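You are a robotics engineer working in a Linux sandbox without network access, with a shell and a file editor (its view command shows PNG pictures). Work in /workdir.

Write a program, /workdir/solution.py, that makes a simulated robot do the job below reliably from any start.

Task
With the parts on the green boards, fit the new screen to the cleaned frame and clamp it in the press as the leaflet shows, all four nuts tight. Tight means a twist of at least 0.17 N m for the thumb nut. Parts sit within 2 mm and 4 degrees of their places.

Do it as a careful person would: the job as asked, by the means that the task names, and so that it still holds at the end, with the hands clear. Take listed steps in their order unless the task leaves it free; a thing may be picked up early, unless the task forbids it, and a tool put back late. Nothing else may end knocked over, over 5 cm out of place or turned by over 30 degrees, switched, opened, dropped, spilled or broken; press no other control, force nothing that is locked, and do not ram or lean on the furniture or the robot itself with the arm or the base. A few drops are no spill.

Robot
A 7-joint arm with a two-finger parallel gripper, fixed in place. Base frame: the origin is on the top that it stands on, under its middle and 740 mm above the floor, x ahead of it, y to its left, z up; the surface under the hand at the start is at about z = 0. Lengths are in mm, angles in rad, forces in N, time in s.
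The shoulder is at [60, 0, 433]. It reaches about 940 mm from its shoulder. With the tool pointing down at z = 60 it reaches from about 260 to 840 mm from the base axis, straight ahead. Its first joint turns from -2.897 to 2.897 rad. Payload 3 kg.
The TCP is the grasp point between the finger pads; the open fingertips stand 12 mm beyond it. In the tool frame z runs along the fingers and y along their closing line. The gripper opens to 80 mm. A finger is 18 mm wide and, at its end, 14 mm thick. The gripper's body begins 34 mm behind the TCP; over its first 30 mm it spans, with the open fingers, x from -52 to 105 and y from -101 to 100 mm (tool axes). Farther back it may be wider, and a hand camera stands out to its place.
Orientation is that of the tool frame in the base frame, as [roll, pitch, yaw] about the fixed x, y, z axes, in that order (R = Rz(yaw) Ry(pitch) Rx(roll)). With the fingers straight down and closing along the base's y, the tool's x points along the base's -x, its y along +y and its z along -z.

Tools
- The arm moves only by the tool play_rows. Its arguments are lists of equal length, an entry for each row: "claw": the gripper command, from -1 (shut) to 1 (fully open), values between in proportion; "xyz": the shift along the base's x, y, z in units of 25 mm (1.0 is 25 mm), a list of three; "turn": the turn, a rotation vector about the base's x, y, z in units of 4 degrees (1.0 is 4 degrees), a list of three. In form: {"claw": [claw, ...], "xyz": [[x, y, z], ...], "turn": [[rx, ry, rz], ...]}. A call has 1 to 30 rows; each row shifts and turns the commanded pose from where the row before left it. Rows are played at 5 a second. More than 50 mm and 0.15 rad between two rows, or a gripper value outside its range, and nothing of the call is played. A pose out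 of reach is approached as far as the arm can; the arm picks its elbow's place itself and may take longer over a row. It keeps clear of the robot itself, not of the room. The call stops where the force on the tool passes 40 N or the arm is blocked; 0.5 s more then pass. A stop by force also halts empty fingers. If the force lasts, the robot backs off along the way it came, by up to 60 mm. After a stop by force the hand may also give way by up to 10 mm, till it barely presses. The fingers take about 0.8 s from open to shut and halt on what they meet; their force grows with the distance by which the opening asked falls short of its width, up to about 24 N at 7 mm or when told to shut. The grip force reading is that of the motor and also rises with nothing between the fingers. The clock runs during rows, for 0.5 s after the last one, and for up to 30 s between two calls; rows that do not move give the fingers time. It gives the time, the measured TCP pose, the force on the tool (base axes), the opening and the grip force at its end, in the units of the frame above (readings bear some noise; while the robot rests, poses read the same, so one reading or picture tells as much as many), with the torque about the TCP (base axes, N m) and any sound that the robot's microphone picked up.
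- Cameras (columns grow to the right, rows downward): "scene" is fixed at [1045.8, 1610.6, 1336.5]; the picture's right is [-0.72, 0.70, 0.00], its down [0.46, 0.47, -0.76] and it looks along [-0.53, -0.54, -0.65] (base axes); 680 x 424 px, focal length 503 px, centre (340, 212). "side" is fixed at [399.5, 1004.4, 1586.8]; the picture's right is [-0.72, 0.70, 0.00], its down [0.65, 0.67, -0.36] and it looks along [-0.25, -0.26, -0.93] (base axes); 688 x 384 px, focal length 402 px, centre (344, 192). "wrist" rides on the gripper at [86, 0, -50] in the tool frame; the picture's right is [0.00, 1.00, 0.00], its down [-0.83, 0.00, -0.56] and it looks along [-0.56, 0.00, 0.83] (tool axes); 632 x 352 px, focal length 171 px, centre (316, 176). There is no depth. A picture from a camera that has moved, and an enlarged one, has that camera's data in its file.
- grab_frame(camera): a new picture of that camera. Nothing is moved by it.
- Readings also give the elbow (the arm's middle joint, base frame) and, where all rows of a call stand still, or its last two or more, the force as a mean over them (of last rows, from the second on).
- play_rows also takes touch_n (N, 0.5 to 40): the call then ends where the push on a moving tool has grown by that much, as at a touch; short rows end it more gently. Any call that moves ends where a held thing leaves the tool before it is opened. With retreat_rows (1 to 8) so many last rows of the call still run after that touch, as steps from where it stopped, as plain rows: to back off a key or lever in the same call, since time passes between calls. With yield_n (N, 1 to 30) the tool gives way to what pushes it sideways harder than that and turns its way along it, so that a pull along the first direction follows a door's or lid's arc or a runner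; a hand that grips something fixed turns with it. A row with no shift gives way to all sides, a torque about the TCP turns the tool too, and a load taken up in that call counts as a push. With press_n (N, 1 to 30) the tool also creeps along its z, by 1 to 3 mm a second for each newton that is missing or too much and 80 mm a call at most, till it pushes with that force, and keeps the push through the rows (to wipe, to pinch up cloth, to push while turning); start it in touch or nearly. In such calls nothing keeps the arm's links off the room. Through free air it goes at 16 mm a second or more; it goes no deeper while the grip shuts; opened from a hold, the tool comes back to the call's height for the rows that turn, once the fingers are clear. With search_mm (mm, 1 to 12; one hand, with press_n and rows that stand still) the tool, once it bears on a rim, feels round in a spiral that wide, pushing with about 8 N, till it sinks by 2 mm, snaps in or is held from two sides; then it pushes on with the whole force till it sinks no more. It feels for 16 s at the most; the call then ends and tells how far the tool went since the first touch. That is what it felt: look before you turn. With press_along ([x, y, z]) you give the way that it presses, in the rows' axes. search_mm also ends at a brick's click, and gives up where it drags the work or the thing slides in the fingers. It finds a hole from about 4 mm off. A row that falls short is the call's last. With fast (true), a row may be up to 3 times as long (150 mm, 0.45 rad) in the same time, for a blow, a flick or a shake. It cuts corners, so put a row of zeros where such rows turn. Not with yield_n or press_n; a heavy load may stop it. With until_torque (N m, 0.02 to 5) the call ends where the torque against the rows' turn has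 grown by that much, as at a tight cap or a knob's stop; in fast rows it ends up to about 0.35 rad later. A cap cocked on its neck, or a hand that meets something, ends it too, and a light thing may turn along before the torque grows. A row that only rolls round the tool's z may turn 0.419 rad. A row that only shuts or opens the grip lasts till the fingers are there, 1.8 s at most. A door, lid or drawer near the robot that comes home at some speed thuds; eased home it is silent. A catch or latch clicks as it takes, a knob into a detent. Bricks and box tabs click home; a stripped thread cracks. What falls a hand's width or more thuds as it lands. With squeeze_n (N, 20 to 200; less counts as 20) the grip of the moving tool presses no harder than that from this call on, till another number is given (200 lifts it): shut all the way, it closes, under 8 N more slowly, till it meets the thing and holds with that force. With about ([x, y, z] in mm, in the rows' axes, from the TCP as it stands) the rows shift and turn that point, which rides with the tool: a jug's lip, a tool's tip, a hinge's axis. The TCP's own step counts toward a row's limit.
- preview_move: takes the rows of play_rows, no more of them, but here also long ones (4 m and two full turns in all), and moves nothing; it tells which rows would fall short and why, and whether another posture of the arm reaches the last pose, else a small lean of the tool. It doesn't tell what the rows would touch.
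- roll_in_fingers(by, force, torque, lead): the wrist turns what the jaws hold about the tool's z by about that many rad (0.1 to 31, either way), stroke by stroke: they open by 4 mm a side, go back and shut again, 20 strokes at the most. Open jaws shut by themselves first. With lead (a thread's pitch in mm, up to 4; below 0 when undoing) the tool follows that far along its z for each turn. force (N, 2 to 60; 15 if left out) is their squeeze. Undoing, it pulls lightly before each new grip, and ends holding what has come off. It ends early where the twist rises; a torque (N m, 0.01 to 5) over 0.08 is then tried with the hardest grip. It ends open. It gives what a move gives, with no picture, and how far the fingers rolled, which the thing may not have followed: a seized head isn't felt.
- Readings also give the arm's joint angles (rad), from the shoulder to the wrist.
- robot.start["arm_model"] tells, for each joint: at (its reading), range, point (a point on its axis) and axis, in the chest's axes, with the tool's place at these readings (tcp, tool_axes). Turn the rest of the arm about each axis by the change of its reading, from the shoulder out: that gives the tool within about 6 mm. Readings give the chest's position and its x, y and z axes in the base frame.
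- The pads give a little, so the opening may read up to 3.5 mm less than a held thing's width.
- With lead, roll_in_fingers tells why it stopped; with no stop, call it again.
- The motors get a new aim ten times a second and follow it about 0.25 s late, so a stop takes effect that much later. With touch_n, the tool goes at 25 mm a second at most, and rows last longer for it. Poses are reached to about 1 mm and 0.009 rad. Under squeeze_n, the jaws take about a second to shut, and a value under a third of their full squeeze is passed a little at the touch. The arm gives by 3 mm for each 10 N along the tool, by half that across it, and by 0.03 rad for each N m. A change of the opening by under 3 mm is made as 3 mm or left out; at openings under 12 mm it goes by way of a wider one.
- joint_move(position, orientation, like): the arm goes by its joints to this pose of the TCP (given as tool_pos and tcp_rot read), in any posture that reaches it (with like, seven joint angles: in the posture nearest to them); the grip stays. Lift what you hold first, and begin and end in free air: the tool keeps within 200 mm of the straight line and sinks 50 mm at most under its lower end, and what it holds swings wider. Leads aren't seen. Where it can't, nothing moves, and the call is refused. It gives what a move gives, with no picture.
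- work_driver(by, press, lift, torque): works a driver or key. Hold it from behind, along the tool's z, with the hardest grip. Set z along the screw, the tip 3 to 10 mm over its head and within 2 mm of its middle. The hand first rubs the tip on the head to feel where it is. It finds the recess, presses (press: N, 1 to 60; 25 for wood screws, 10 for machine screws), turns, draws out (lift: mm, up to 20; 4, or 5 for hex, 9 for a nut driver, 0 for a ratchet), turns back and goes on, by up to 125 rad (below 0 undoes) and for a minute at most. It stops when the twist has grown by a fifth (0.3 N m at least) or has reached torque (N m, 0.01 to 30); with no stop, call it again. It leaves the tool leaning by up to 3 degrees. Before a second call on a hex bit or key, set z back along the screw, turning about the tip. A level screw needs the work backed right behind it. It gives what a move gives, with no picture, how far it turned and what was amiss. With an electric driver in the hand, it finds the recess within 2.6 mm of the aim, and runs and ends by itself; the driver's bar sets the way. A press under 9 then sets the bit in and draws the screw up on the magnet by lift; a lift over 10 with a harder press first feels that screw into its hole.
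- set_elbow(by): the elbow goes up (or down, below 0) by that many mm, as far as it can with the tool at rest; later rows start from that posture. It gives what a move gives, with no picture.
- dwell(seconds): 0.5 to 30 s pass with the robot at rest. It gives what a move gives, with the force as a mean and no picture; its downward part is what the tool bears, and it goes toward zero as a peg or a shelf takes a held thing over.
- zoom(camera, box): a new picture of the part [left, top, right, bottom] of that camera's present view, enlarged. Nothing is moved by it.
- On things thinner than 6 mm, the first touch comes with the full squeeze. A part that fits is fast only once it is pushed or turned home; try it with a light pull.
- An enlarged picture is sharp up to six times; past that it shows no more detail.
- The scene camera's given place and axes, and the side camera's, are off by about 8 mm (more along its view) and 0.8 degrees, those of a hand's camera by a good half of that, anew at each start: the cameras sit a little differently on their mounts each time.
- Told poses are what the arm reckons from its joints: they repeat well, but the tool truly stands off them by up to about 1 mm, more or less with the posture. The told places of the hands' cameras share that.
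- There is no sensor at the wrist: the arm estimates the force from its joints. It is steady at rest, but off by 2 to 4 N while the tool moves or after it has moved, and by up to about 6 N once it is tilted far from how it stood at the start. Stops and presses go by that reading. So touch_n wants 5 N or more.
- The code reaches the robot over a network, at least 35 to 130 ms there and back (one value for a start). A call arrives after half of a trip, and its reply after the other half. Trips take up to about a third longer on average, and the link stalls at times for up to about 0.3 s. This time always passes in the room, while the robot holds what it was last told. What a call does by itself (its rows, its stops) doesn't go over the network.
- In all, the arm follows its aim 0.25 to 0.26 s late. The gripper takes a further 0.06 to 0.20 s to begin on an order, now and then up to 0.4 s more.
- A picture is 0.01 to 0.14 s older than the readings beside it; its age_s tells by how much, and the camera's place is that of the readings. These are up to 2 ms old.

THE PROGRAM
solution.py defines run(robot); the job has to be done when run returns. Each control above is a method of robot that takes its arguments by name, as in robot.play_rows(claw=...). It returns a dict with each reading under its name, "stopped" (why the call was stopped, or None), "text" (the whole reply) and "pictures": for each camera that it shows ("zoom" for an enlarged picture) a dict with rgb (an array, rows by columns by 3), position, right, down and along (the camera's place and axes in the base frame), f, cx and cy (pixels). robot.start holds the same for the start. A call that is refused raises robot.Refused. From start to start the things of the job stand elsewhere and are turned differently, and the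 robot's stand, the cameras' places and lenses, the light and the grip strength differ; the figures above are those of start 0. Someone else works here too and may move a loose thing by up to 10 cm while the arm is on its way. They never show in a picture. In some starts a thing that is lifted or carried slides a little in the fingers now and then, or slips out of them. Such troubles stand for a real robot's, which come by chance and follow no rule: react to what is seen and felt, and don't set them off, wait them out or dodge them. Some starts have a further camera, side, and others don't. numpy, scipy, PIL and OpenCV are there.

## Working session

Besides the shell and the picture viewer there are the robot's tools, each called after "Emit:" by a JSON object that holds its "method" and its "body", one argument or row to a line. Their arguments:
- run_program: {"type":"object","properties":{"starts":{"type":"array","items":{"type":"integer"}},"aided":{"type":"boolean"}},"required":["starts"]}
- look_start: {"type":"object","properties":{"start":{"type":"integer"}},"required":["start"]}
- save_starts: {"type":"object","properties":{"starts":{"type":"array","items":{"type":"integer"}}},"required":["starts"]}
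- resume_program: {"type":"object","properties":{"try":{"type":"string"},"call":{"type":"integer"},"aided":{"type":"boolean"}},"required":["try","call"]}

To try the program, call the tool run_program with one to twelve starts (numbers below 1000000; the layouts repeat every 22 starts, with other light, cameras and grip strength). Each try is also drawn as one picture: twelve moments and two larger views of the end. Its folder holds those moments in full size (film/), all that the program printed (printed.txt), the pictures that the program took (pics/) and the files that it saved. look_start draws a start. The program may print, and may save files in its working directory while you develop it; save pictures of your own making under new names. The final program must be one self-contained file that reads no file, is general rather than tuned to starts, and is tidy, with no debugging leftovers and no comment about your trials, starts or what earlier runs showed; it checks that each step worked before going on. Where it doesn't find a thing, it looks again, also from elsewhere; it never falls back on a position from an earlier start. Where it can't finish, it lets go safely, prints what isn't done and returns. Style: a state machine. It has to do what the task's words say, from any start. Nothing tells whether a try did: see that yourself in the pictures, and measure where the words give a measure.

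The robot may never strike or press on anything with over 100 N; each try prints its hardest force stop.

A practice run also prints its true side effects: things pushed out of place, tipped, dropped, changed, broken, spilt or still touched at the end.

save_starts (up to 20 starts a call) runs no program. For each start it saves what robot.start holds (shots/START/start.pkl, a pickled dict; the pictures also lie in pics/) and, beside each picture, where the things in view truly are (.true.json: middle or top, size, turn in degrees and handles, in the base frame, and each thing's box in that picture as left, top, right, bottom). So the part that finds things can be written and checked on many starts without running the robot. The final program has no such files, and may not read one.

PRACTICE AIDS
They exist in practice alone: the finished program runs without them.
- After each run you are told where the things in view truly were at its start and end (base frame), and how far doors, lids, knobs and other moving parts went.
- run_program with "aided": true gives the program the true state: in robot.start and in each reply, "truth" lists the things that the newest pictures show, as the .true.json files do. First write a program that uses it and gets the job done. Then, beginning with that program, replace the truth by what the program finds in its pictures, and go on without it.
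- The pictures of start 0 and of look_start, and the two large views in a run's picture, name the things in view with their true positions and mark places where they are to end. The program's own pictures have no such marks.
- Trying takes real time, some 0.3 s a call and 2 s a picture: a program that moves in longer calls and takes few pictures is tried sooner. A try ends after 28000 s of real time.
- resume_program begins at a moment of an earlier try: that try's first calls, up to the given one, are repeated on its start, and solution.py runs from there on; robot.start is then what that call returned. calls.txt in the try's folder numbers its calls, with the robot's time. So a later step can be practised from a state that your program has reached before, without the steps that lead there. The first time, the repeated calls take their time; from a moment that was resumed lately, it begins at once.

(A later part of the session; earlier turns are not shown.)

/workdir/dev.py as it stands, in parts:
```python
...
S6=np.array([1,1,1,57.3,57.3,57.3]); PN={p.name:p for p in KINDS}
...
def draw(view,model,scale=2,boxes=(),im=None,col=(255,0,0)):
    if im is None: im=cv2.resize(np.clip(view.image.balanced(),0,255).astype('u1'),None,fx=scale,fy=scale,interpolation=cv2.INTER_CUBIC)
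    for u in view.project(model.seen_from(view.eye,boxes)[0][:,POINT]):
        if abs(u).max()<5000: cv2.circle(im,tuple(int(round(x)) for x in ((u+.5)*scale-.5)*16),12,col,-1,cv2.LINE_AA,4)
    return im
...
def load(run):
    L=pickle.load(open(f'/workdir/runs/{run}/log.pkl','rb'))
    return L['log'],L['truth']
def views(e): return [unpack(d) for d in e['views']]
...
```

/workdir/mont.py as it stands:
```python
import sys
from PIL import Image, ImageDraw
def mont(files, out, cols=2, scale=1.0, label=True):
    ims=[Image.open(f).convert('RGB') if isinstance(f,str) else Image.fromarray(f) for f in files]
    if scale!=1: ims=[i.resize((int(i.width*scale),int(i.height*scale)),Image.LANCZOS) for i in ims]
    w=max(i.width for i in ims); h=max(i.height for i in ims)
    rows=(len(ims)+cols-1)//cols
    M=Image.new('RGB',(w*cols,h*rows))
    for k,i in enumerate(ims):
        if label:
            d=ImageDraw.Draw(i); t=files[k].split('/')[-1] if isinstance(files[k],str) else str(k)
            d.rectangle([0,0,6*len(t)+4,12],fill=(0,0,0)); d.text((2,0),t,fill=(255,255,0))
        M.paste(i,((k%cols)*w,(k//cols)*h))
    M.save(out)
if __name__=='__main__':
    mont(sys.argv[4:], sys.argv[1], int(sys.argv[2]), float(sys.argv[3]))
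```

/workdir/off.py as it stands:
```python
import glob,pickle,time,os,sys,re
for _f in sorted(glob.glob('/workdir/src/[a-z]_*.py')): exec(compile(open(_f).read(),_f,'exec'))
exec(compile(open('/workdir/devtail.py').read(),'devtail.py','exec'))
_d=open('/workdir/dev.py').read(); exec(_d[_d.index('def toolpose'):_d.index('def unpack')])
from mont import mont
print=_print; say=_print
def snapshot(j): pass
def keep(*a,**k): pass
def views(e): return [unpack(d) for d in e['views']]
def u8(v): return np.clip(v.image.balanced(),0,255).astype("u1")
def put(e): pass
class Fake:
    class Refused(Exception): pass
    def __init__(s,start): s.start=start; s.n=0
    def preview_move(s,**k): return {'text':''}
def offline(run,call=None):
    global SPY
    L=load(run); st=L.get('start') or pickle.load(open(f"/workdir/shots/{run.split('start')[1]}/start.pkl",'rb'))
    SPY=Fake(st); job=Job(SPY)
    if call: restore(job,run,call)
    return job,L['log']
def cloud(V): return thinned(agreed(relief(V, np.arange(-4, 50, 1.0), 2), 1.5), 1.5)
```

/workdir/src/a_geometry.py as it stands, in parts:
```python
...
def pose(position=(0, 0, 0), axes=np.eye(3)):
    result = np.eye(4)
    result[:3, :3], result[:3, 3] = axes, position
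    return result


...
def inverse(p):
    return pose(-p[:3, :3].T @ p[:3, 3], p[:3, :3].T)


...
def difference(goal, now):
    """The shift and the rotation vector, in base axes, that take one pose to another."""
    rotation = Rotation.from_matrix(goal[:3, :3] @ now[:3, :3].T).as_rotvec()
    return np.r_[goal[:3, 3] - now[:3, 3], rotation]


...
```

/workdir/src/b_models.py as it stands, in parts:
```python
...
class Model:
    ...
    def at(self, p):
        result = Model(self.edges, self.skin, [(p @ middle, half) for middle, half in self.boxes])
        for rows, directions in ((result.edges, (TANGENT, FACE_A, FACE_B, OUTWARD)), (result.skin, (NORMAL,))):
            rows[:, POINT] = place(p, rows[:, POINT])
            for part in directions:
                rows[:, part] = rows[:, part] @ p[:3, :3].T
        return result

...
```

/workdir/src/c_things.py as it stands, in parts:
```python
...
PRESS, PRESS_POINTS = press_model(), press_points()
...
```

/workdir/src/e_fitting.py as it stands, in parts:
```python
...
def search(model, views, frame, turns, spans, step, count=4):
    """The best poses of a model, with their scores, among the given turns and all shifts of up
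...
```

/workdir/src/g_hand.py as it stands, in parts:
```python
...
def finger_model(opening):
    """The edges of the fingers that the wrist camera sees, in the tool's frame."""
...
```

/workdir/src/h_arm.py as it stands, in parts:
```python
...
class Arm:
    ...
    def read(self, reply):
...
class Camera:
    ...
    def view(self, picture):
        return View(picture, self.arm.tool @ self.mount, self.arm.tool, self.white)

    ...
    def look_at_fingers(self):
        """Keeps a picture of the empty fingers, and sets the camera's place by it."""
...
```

```bash
cd /workdir; ./S 049_start79 0 62 | cut -c1-150; grep -h "press?\|L1   press" runs/049_start*/said.txt | cut -c1-110; sed -n '/def toolpose/,/def unpack/p' dev.py; python3 - <<'E'
exec(open('off.py').read())
for s in (68,69,71,56,79,80,81,85,20,43,30,61):
    job,L=offline(f'049_start{s}'); nominal=job.camera.mount; S=load(f'049_start{s}',())['snaps'][0]
    e=L[0]; V=views(e); m1=inverse(V[0].tool)@V[0].camera
    print(s,'survey press',e['press'][:3,3],'final',S['press'][:3,3],'mount1',difference(m1,nominal)*S6,'mount2',difference(S['mount'],nominal)*S6)
E
```

```text
   5 L0     press? 85 0.94 0.77 0.37 [286.5 603.8  19.5] 89.37656060617458
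  45 L1   survey 16
  62 L1   press [285.3 605.6  19.5] 88.89202076422916
  62 L1   STEP 0 plate park
  62 L1   leads plate [0.73, 0.61, 0.51, 0.44, 0.44, 0.25, 0.23]
   4 L0     press? 60 0.88 0.73 0.51 [565.3 216.3  11.9] 44.95833352588686
  61 L1   press [565.7 219.1  12.5] 45.02852297642019
   4 L0     press? 55 0.68 0.62 0.83 [293.2 505.8  12.5] 90.17657201119918
   7 L0     press? 65 0.92 0.73 0.70 [294.3 505.1  12.2] 90.14637621090868
  64 L1   press [295.2 505.0  12.5] 89.9688582595241
   4 L0     press? 22 1.00 0.82 0.45 [600.4 254.3  12.4] 44.87549541676775
  61 L1   press [601.4 254.6  12.1] 44.940221958661304
   4 L0     press? 56 0.95 0.80 0.30 [562.0 291.9  17.1] 44.6099877181792
  61 L1   press [565.5 289.9  12.5] 44.945719871502185
   4 L0     press? 85 1.00 0.80 0.51 [292.2 509.2  11.9] 90.29533416921149
  61 L1   press [295.4 505.5  12.3] 89.99386818660851
   4 L0     press? 67 1.03 0.85 0.72 [296.0 402.7  12.3] 89.79178222954032
  61 L1   press [295.2 404.7  12.4] 89.99699173294171
   5 L0     press? 85 0.98 0.80 0.60 [295.9 507.1  13.3] 89.56161137895265
  62 L1   press [296.1 504.5  12.6] 90.03550929541123
   4 L0     press? 57 0.97 0.77 0.64 [497.6 148.9  11.9] 44.89779785579852
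  61 L1   press [494.9 148.2  12.4] 44.974085165970834
   5 L0     press? 85 0.94 0.77 0.37 [286.5 603.8  19.5] 89.37656060617458
  62 L1   press [285.3 605.6  19.5] 88.89202076422916
   4 L0     press? 27 0.92 0.85 0.81 [566.3 292.1  13.0] 45.103739182177335
   6 L0     press? 30 0.83 0.78 0.78 [566.2 292.1  13.1] 45.10211255500872
   9 L0     press? 52 0.98 0.80 0.41 [563.7 290.9  15.3] 44.7384288412395
  66 L1   press [566.3 289.6  12.7] 44.93632422224468
   4 L0     press? -21 0.72 0.56 0.67 [563.6 150.0  14.3] 45.25499626790286
  62 L1   press [565.7 148.5  12.3] 44.981183246643795
   4 L0     press? -103 0.90 0.72 0.79 [ 223.3 -564.4   16.2] -45.081783110928505
  61 L1   press [ 219.4 -567.9   13.4] -45.09031554814548
def toolpose(r): return pose(r['tool_pos'],Rotation.from_euler('xyz',r['tcp_rot']).as_matrix())
def cloudpic(pts,P,xr=(-620,520),yr=(-420,420),res=1.2,zmax=40):
    q=place(inverse(P),pts); im=np.zeros((int((yr[1]-yr[0])/res),int((xr[1]-xr[0])/res),3),'u1')
    o=np.argsort(pts[:,2]); z=pts[o,2]; q=q[o]
    v=np.where(z<zmax,z/zmax*170,170+(z-zmax)/(280-zmax)*85); col=cv2.applyColorMap(np.clip(v,0,255).astype('u1')[:,None],cv2.COLORMAP_TURBO)[:,0,::-1]
    u=((q[:,0]-xr[0])/res).astype(int); w=((yr[1]-q[:,1])/res).astype(int); k=(u>=0)&(u<im.shape[1]-1)&(w>=0)&(w<im.shape[0]-1)
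    for a in (0,1):
        for b in (0,1): im[w[k]+a,u[k]+b]=col[k]
    return im
def draw(view,model,scale=2,boxes=(),im=None,col=(255,0,0)):
    if im is None: im=cv2.resize(np.clip(view.image.balanced(),0,255).astype('u1'),None,fx=scale,fy=scale,interpolation=cv2.INTER_CUBIC)
    for u in view.project(model.seen_from(view.eye,boxes)[0][:,POINT]):
        if abs(u).max()<5000: cv2.circle(im,tuple(int(round(x)) for x in ((u+.5)*scale-.5)*16),12,col,-1,cv2.LINE_AA,4)
    return im
def planeview(view,F,xr,yr,res,step=5,gamma=1):
    xs=np.arange(xr[0],xr[1],res); ys=np.arange(yr[1],yr[0],-res)
    uv=view.project(place(F,grid(xs,ys))).astype('f4')
    im=np.clip(cv2.remap(view.image.balanced(),uv[...,0],uv[...,1],cv2.INTER_CUBIC),0,255); im=(255*(im/255.)**gamma).astype('u1'); ov=im.copy()
    if not step: return im
    for x in np.arange(np.ceil(xr[0]/step)*step,xr[1],step):
        u=int(round((x-xr[0])/res)); cv2.line(ov,(u,0),(u,im.shape[0]),(255,0,255),1); cv2.putText(im,f'{x:g}',(u+2,10),0,.4,(255,0,0))
    for y in np.arange(np.ceil(yr[0]/step)*step,yr[1],step):
        v=int(round((yr[1]-y)/res)); cv2.line(ov,(0,v),(im.shape[1],v),(255,0,255),1); cv2.putText(im,f'{y:g}',(2,v-2),0,.4,(255,0,0))
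    return cv2.addWeighted(im,.8,ov,.2,0)
def unpack(d):
68 survey press [296.0 404.8  11.9] final [295.2 404.7  12.4] mount1 [ 6.6 -1.0 -7.1 -0.2 -0.2 -0.2] mount2 [ 6.5 -1.1 -7.3 -0.2 -0.1 -0.2]
69 survey press [296.2 503.5  12.6] final [296.1 504.5  12.6] mount1 [ 9.1  0.8 -4.6  0.2  0.5 -0.1] mount2 [ 9.0  0.3 -4.8 -0.0  0.6 -0.3]
71 survey press [495.4 147.9  12.1] final [494.9 148.2  12.4] mount1 [-0.1  3.6 -3.6 -0.1  0.2 -0.3] mount2 [-0.3  3.6 -3.9 -0.1  0.4 -0.3]
56 survey press [564.9 289.7  12.2] final [565.5 289.9  12.5] mount1 [ 1.7 -4.5  2.7  0.1  0.0  0.3] mount2 [ 1.7 -4.6  2.7 -0.0 -0.0  0.3]
79 survey press [284.8 605.8  19.8] final [285.3 605.6  19.5] mount1 [-2.6 -3.3 -2.8 -0.2  0.6  0.1] mount2 [-2.5 -3.6 -2.7 -0.2  0.6 -0.0]
80 survey press [566.1 289.2  12.9] final [566.3 289.6  12.7] mount1 [-5.9 -1.9  5.5  0.6 -0.0  0.0] mount2 [-6.0 -2.1  5.4  0.6  0.1  0.0]
81 survey press [565.8 148.1  12.6] final [565.7 148.5  12.3] mount1 [-4.7 -1.9 -1.1  0.5 -0.3  0.1] mount2 [-4.8 -1.9 -1.1  0.4 -0.3  0.1]
85 survey press [ 219.0 -568.7   13.4] final [ 219.4 -567.9   13.4] mount1 [-0.2  1.1 -1.1  0.3 -0.7  0.1] mount2 [ 0.1  1.4 -1.6  0.5 -0.7  0.3]
20 survey press [566.2 218.0  11.9] final [565.7 219.1  12.5] mount1 [ 3.7 -1.5  4.1 -0.2 -0.3  0.1] mount2 [ 3.6 -1.8  3.8 -0.3 -0.1 -0.0]
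43 survey press [601.8 254.8  11.9] final [601.4 254.6  12.1] mount1 [ 2.6 -2.5 -1.7  0.1 -0.3 -0.2] mount2 [ 2.5 -2.2 -2.1  0.1 -0.1 -0.0]
30 survey press [296.1 505.2  11.9] final [295.2 505.0  12.5] mount1 [-7.0  5.2  5.8  0.5 -0.2  0.0] mount2 [-7.1  5.0  5.5  0.5 -0.0 -0.0]
61 survey press [296.2 505.4  12.2] final [295.4 505.5  12.3] mount1 [ 4.4  1.0 -0.1  0.2  0.2  0.6] mount2 [ 4.4  1.1 -0.3  0.3  0.3  0.6]
```

```bash
cd /workdir; cat runs/049_start85/pics/055_zoom.json | head -c 900; echo; sed -n 1,66p runs/049_start85/calls.txt | cut -c1-60 | tr '\n' ';' | cut -c1-2500; cat > cal.py <<'E'
exec(open('off.py').read())
import json
from PIL import Image as PI
def pic(run,n):
    d=json.load(open(f'runs/{run}/pics/{n:03d}_zoom.json')); d['rgb']=np.array(PI.open(f'runs/{run}/pics/{n:03d}_zoom.png').convert('RGB')); return d
E
```

```text
{"position": [193.3, -442.5, 202.0], "right": [0.9061, -0.4232, -0.0034], "down": [-0.3479, -0.7492, 0.5636], "along": [-0.2411, -0.5095, -0.826], "f": 423.8, "cx": 164.6, "cy": 265.3, "age_s": 0.028}
1 0.1 s zoom;2 4.0 s joint_move;3 4.1 s zoom;4 5.2 s zoom;5 9.1 s play_rows;6 9.2 s zoom;7 10.2 s play_rows;8 10.3 s zoom;9 11.9 s play_rows;10 12.1 s zoom;11 13.7 s play_rows;12 13.8 s zoom;13 15.2 s play_rows;14 15.4 s zoom;15 17.2 s play_rows;16 17.3 s zoom;17 18.9 s play_rows;18 19.1 s zoom;19 20.5 s play_rows;20 20.8 s zoom;21 22.2 s play_rows;22 22.4 s zoom;23 24.2 s play_rows;24 24.3 s zoom;25 26.7 s play_rows;26 26.8 s zoom;27 28.4 s play_rows;28 28.6 s zoom;29 30.0 s play_rows;30 30.1 s zoom;31 32.1 s play_rows;32 32.2 s zoom;33 34.0 s play_rows;34 34.1 s zoom;35 35.8 s play_rows;36 35.9 s zoom;37 39.5 s play_rows;38 39.6 s zoom;39 40.7 s play_rows;40 40.8 s zoom;41 41.8 s play_rows;42 41.9 s zoom;43 43.2 s play_rows;44 43.3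 s zoom;45 63.5 s preview_move;46 66.4 s play_rows;47 66.5 s zoom;48 68.1 s play_rows;49 68.2 s zoom;50 69.8 s play_rows;51 69.9 s zoom;52 71.1 s play_rows;53 71.2 s zoom;54 72.5 s play_rows;55 73.1 s preview_move;56 75.3 s play_rows;57 75.4 s zoom;58 77.0 s play_rows;59 77.0 s zoom;60 78.8 s play_rows;61 78.9 s zoom;62 109.0 s preview_move;63 110.9 s play_rows;64 111.0 s zoom;65 112.6 s play_rows;66 112.7 s zoom;
```

```bash
cd /workdir; cat > cal.py <<'E'
exec(open('off.py').read())
import json
from PIL import Image as PI
def pics(run):
    for f in sorted(glob.glob(f'runs/{run}/pics/*_zoom.json'),key=lambda f:int(f.split('/')[-1].split('_')[0]))[:40]:
        d=json.load(open(f)); d['rgb']=np.array(PI.open(f[:-4]+'png').convert('RGB')); yield d
class Replay:
    """camera whose zoom gives the recorded pictures in order"""
    def __init__(s,run):
        s.job,s.L=offline(run); s.cam=s.job.camera; s.nominal=s.cam.mount.copy(); s.P=list(pics(run)); s.i=0
        s.cam.zoom=s.zoom; s.said=open(f'runs/{run}/said.txt').read()
        s.calls=load(run,())['calls']; s.zooms=[c for c in s.calls if c[1]=='zoom']
    def zoom(s,b=None):
        d=s.P[s.i]; s.i+=1
        s.job.arm.tool=pose(d['position'],Rotation.from_matrix(np.c_[d['right'],d['down'],d['along']]).as_matrix())@inverse(s.nominal)
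        return s.cam.view(d)
    def opening(s,i):
        n=s.zooms[i][0]
        for c in s.calls[::-1]:
            m=re.search(r'opening: ([\d.]+)',c[4] or '') if c[0]<=n else None
            if m: return float(m.group(1))
        return s.job.arm.robot.start['opening']
def parts(run):
    R=Replay(run); ns=len(R.L[0]['views']); first=int(re.search(r'(\d+) L0 +press\?[^\n]*\n(?![^\n]*press\?)',R.said).group(1))
    k=sum(c[0]<=first for c in R.zooms); end=int(re.search(r'(\d+) L1 +survey',R.said).group(1)); m=sum(c[0]<=end for c in R.zooms)
    return R,k,ns,m
if __name__=='__main__':
    ims=[]
    for run in sys.argv[1:]:
        R,k,ns,m=parts(run); cam=R.cam; cam.look_at_fingers(); print(run,k,ns,m,'fingers',difference(cam.mount,R.nominal)*S6)
        v,f=cam.finger_views[0]; v.camera=cam.mount; ims.append(cv2.resize(draw(v,f,2),(790,440)))
        S=load(run,())['snaps'][0]; cam.mount=S['mount']; R.i=m+3; v=R.zoom(); v.camera=cam.mount; ims.append(cv2.resize(draw(v,finger_model(R.opening(m+3)),2),(790,440)))
        for i in (m,m+5): R.i=i; v=R.zoom(); ims.append(cv2.resize(draw(v,PRESS.at(S['press']),2),(790,440)))
    mont(ims,'v/a.png',2,1,label=False)
E
python3 cal.py 049_start85 049_start79
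```

```text
049_start85 3 16 23 fingers [-0.7  0.5 -2.4  0.0  0.0 -0.0]
049_start79 3 16 23 fingers [-2.1 -3.3 -1.9 -0.1  0.0  0.0]
```

View /workdir/v/a.png

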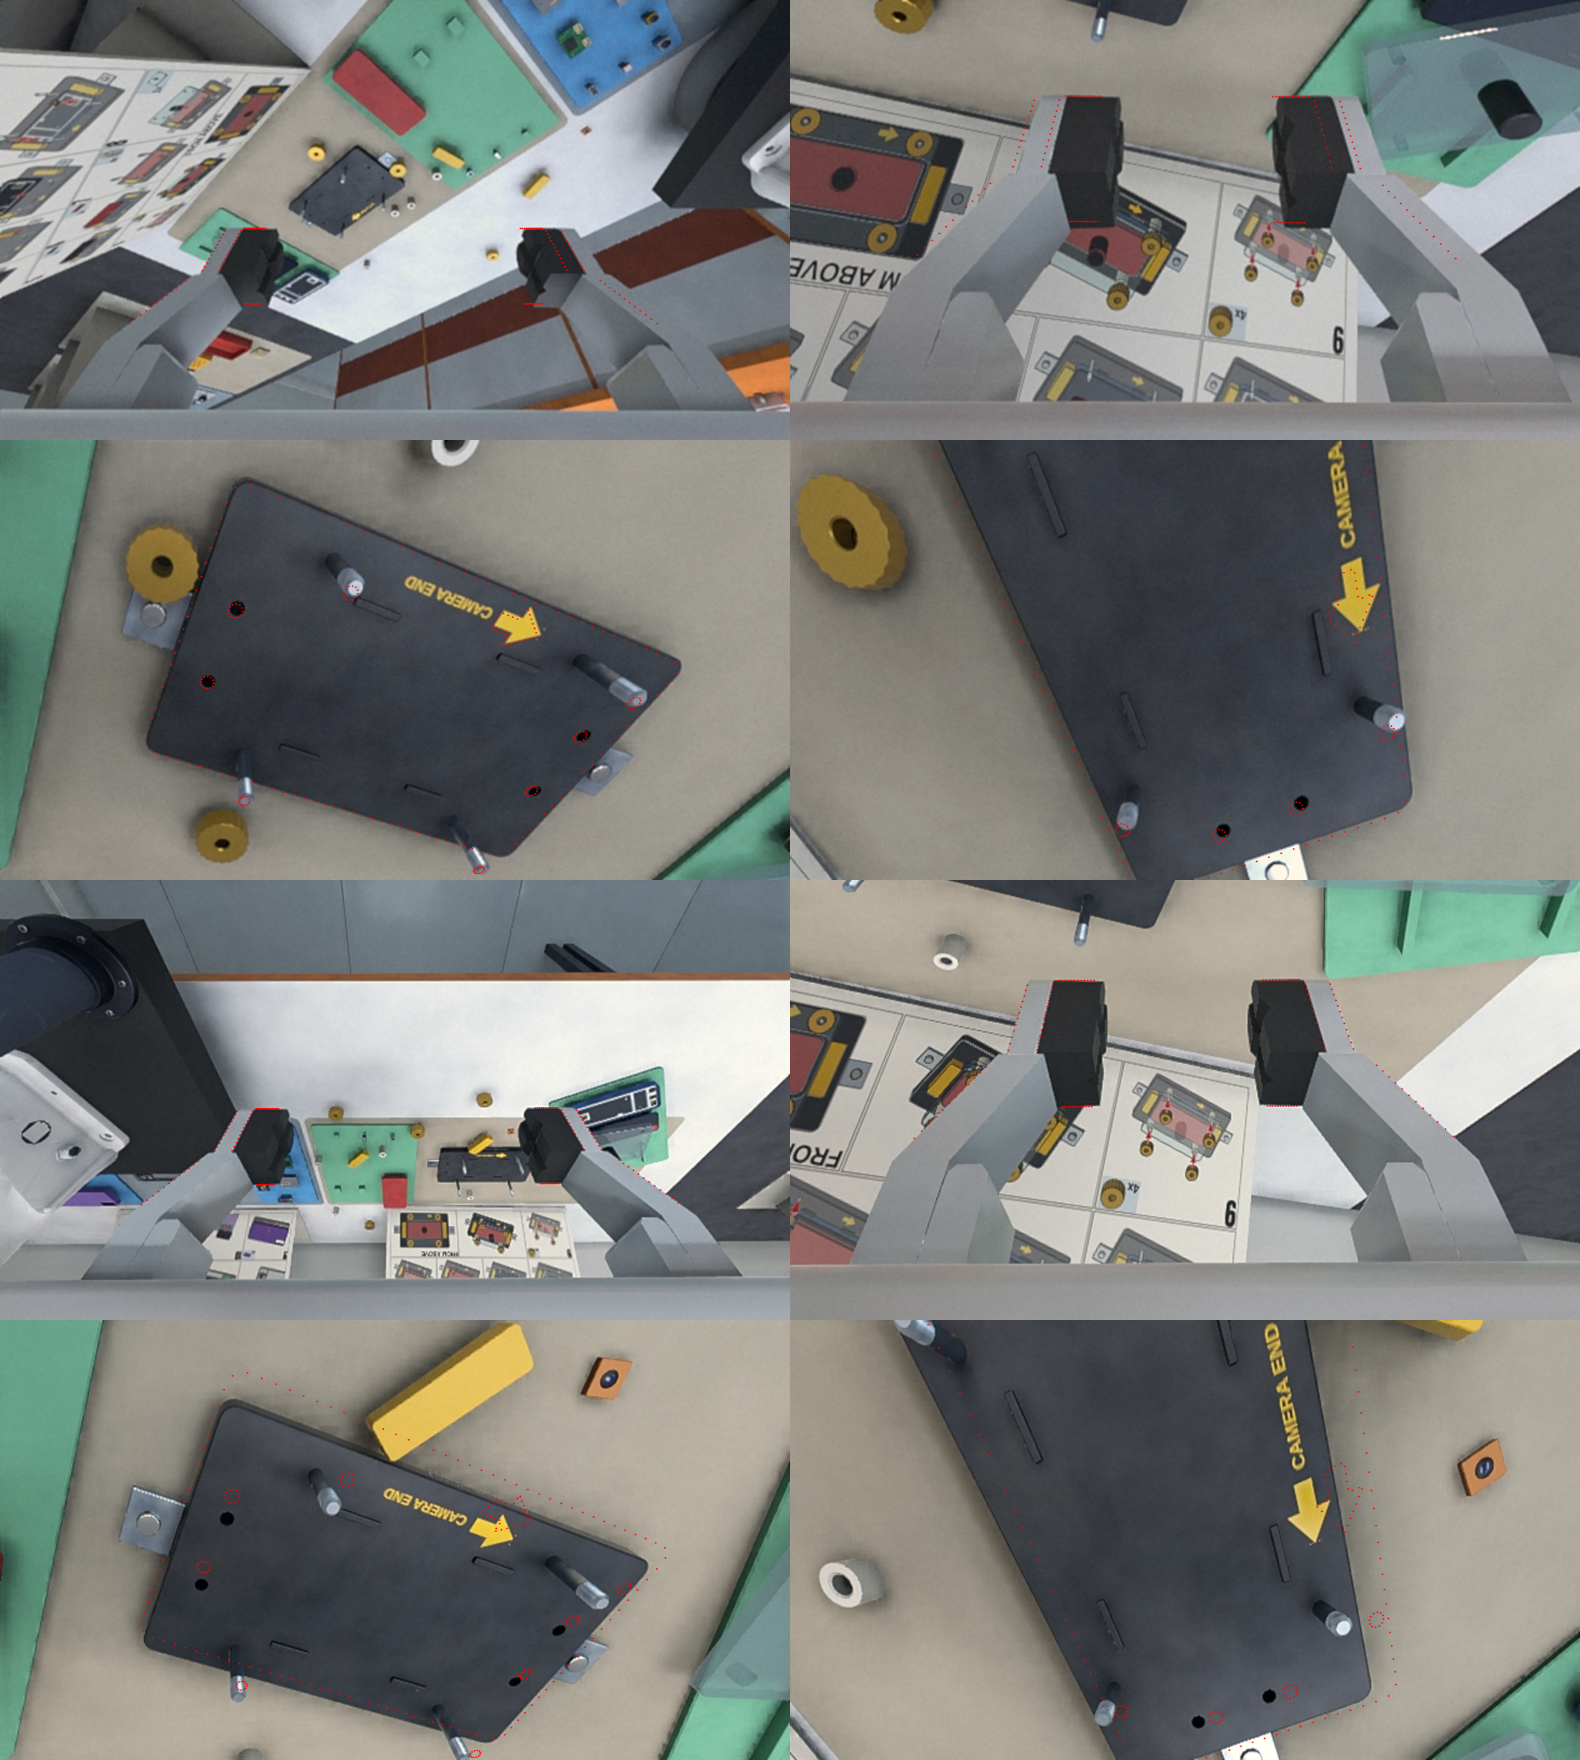

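```bash
cd /workdir && wc -l src/*.py && cat cal.py && cat build.sh && cat S
```

```text
    92 src/a_geometry.py
   157 src/b_models.py
   184 src/c_things.py
   133 src/d_vision.py
   127 src/e_fitting.py
   154 src/f_recognition.py
    91 src/g_hand.py
   238 src/h_arm.py
    80 src/i_bench.py
   275 src/j_scout.py
   255 src/k_grips.py
   172 src/l_finder.py
   229 src/m_hands.py
   269 src/z_run.py
  2456 total
exec(open('off.py').read())
import json
from PIL import Image as PI
def pics(run):
    for f in sorted(glob.glob(f'runs/{run}/pics/*_zoom.json'),key=lambda f:int(f.split('/')[-1].split('_')[0]))[:40]:
        d=json.load(open(f)); d['rgb']=np.array(PI.open(f[:-4]+'png').convert('RGB')); yield d
class Replay:
    """camera whose zoom gives the recorded pictures in order"""
    def __init__(s,run):
        s.job,s.L=offline(run); s.cam=s.job.camera; s.nominal=s.cam.mount.copy(); s.P=list(pics(run)); s.i=0
        s.cam.zoom=s.zoom; s.said=open(f'runs/{run}/said.txt').read()
        s.calls=load(run,())['calls']; s.zooms=[c for c in s.calls if c[1]=='zoom']
    def zoom(s,b=None):
        d=s.P[s.i]; s.i+=1
        s.job.arm.tool=pose(d['position'],Rotation.from_matrix(np.c_[d['right'],d['down'],d['along']]).as_matrix())@inverse(s.nominal)
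        return s.cam.view(d)
    def opening(s,i):
        n=s.zooms[i][0]
        for c in s.calls[::-1]:
            m=re.search(r'opening: ([\d.]+)',c[4] or '') if c[0]<=n else None
            if m: return float(m.group(1))
        return s.job.arm.robot.start['opening']
def parts(run):
    R=Replay(run); ns=len(R.L[0]['views']); first=int(re.search(r'(\d+) L0 +press\?[^\n]*\n(?![^\n]*press\?)',R.said).group(1))
    k=sum(c[0]<=first for c in R.zooms); end=int(re.search(r'(\d+) L1 +survey',R.said).group(1)); m=sum(c[0]<=end for c in R.zooms)
    return R,k,ns,m
if __name__=='__main__':
    ims=[]
    for run in sys.argv[1:]:
        R,k,ns,m=parts(run); cam=R.cam; cam.look_at_fingers(); print(run,k,ns,m,'fingers',difference(cam.mount,R.nominal)*S6)
        v,f=cam.finger_views[0]; v.camera=cam.mount; ims.append(cv2.resize(draw(v,f,2),(790,440)))
        S=load(run,())['snaps'][0]; cam.mount=S['mount']; R.i=m+3; v=R.zoom(); v.camera=cam.mount; ims.append(cv2.resize(draw(v,finger_model(R.opening(m+3)),2),(790,440)))
        for i in (m,m+5): R.i=i; v=R.zoom(); ims.append(cv2.resize(draw(v,PRESS.at(S['press']),2),(790,440)))
    mont(ims,'v/a.png',2,1,label=False)
#!/bin/bash
# build.sh [final | file...]
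cd /workdir
if [ "$1" = final ]; then cat src/[a-z]_*.py | grep -v '#D$' > solution.py; else cat src/[a-z]_*.py devtail.py "$@" > solution.py; fi
python3 -m py_compile solution.py && wc -l solution.py
#!/bin/bash
awk -v a=${2:-0} -v b=${3:-99999} '$1>=a && $1<=b' /workdir/runs/$1/said.txt | grep -E "${4:-.}" | cut -c1-${W:-160}
```

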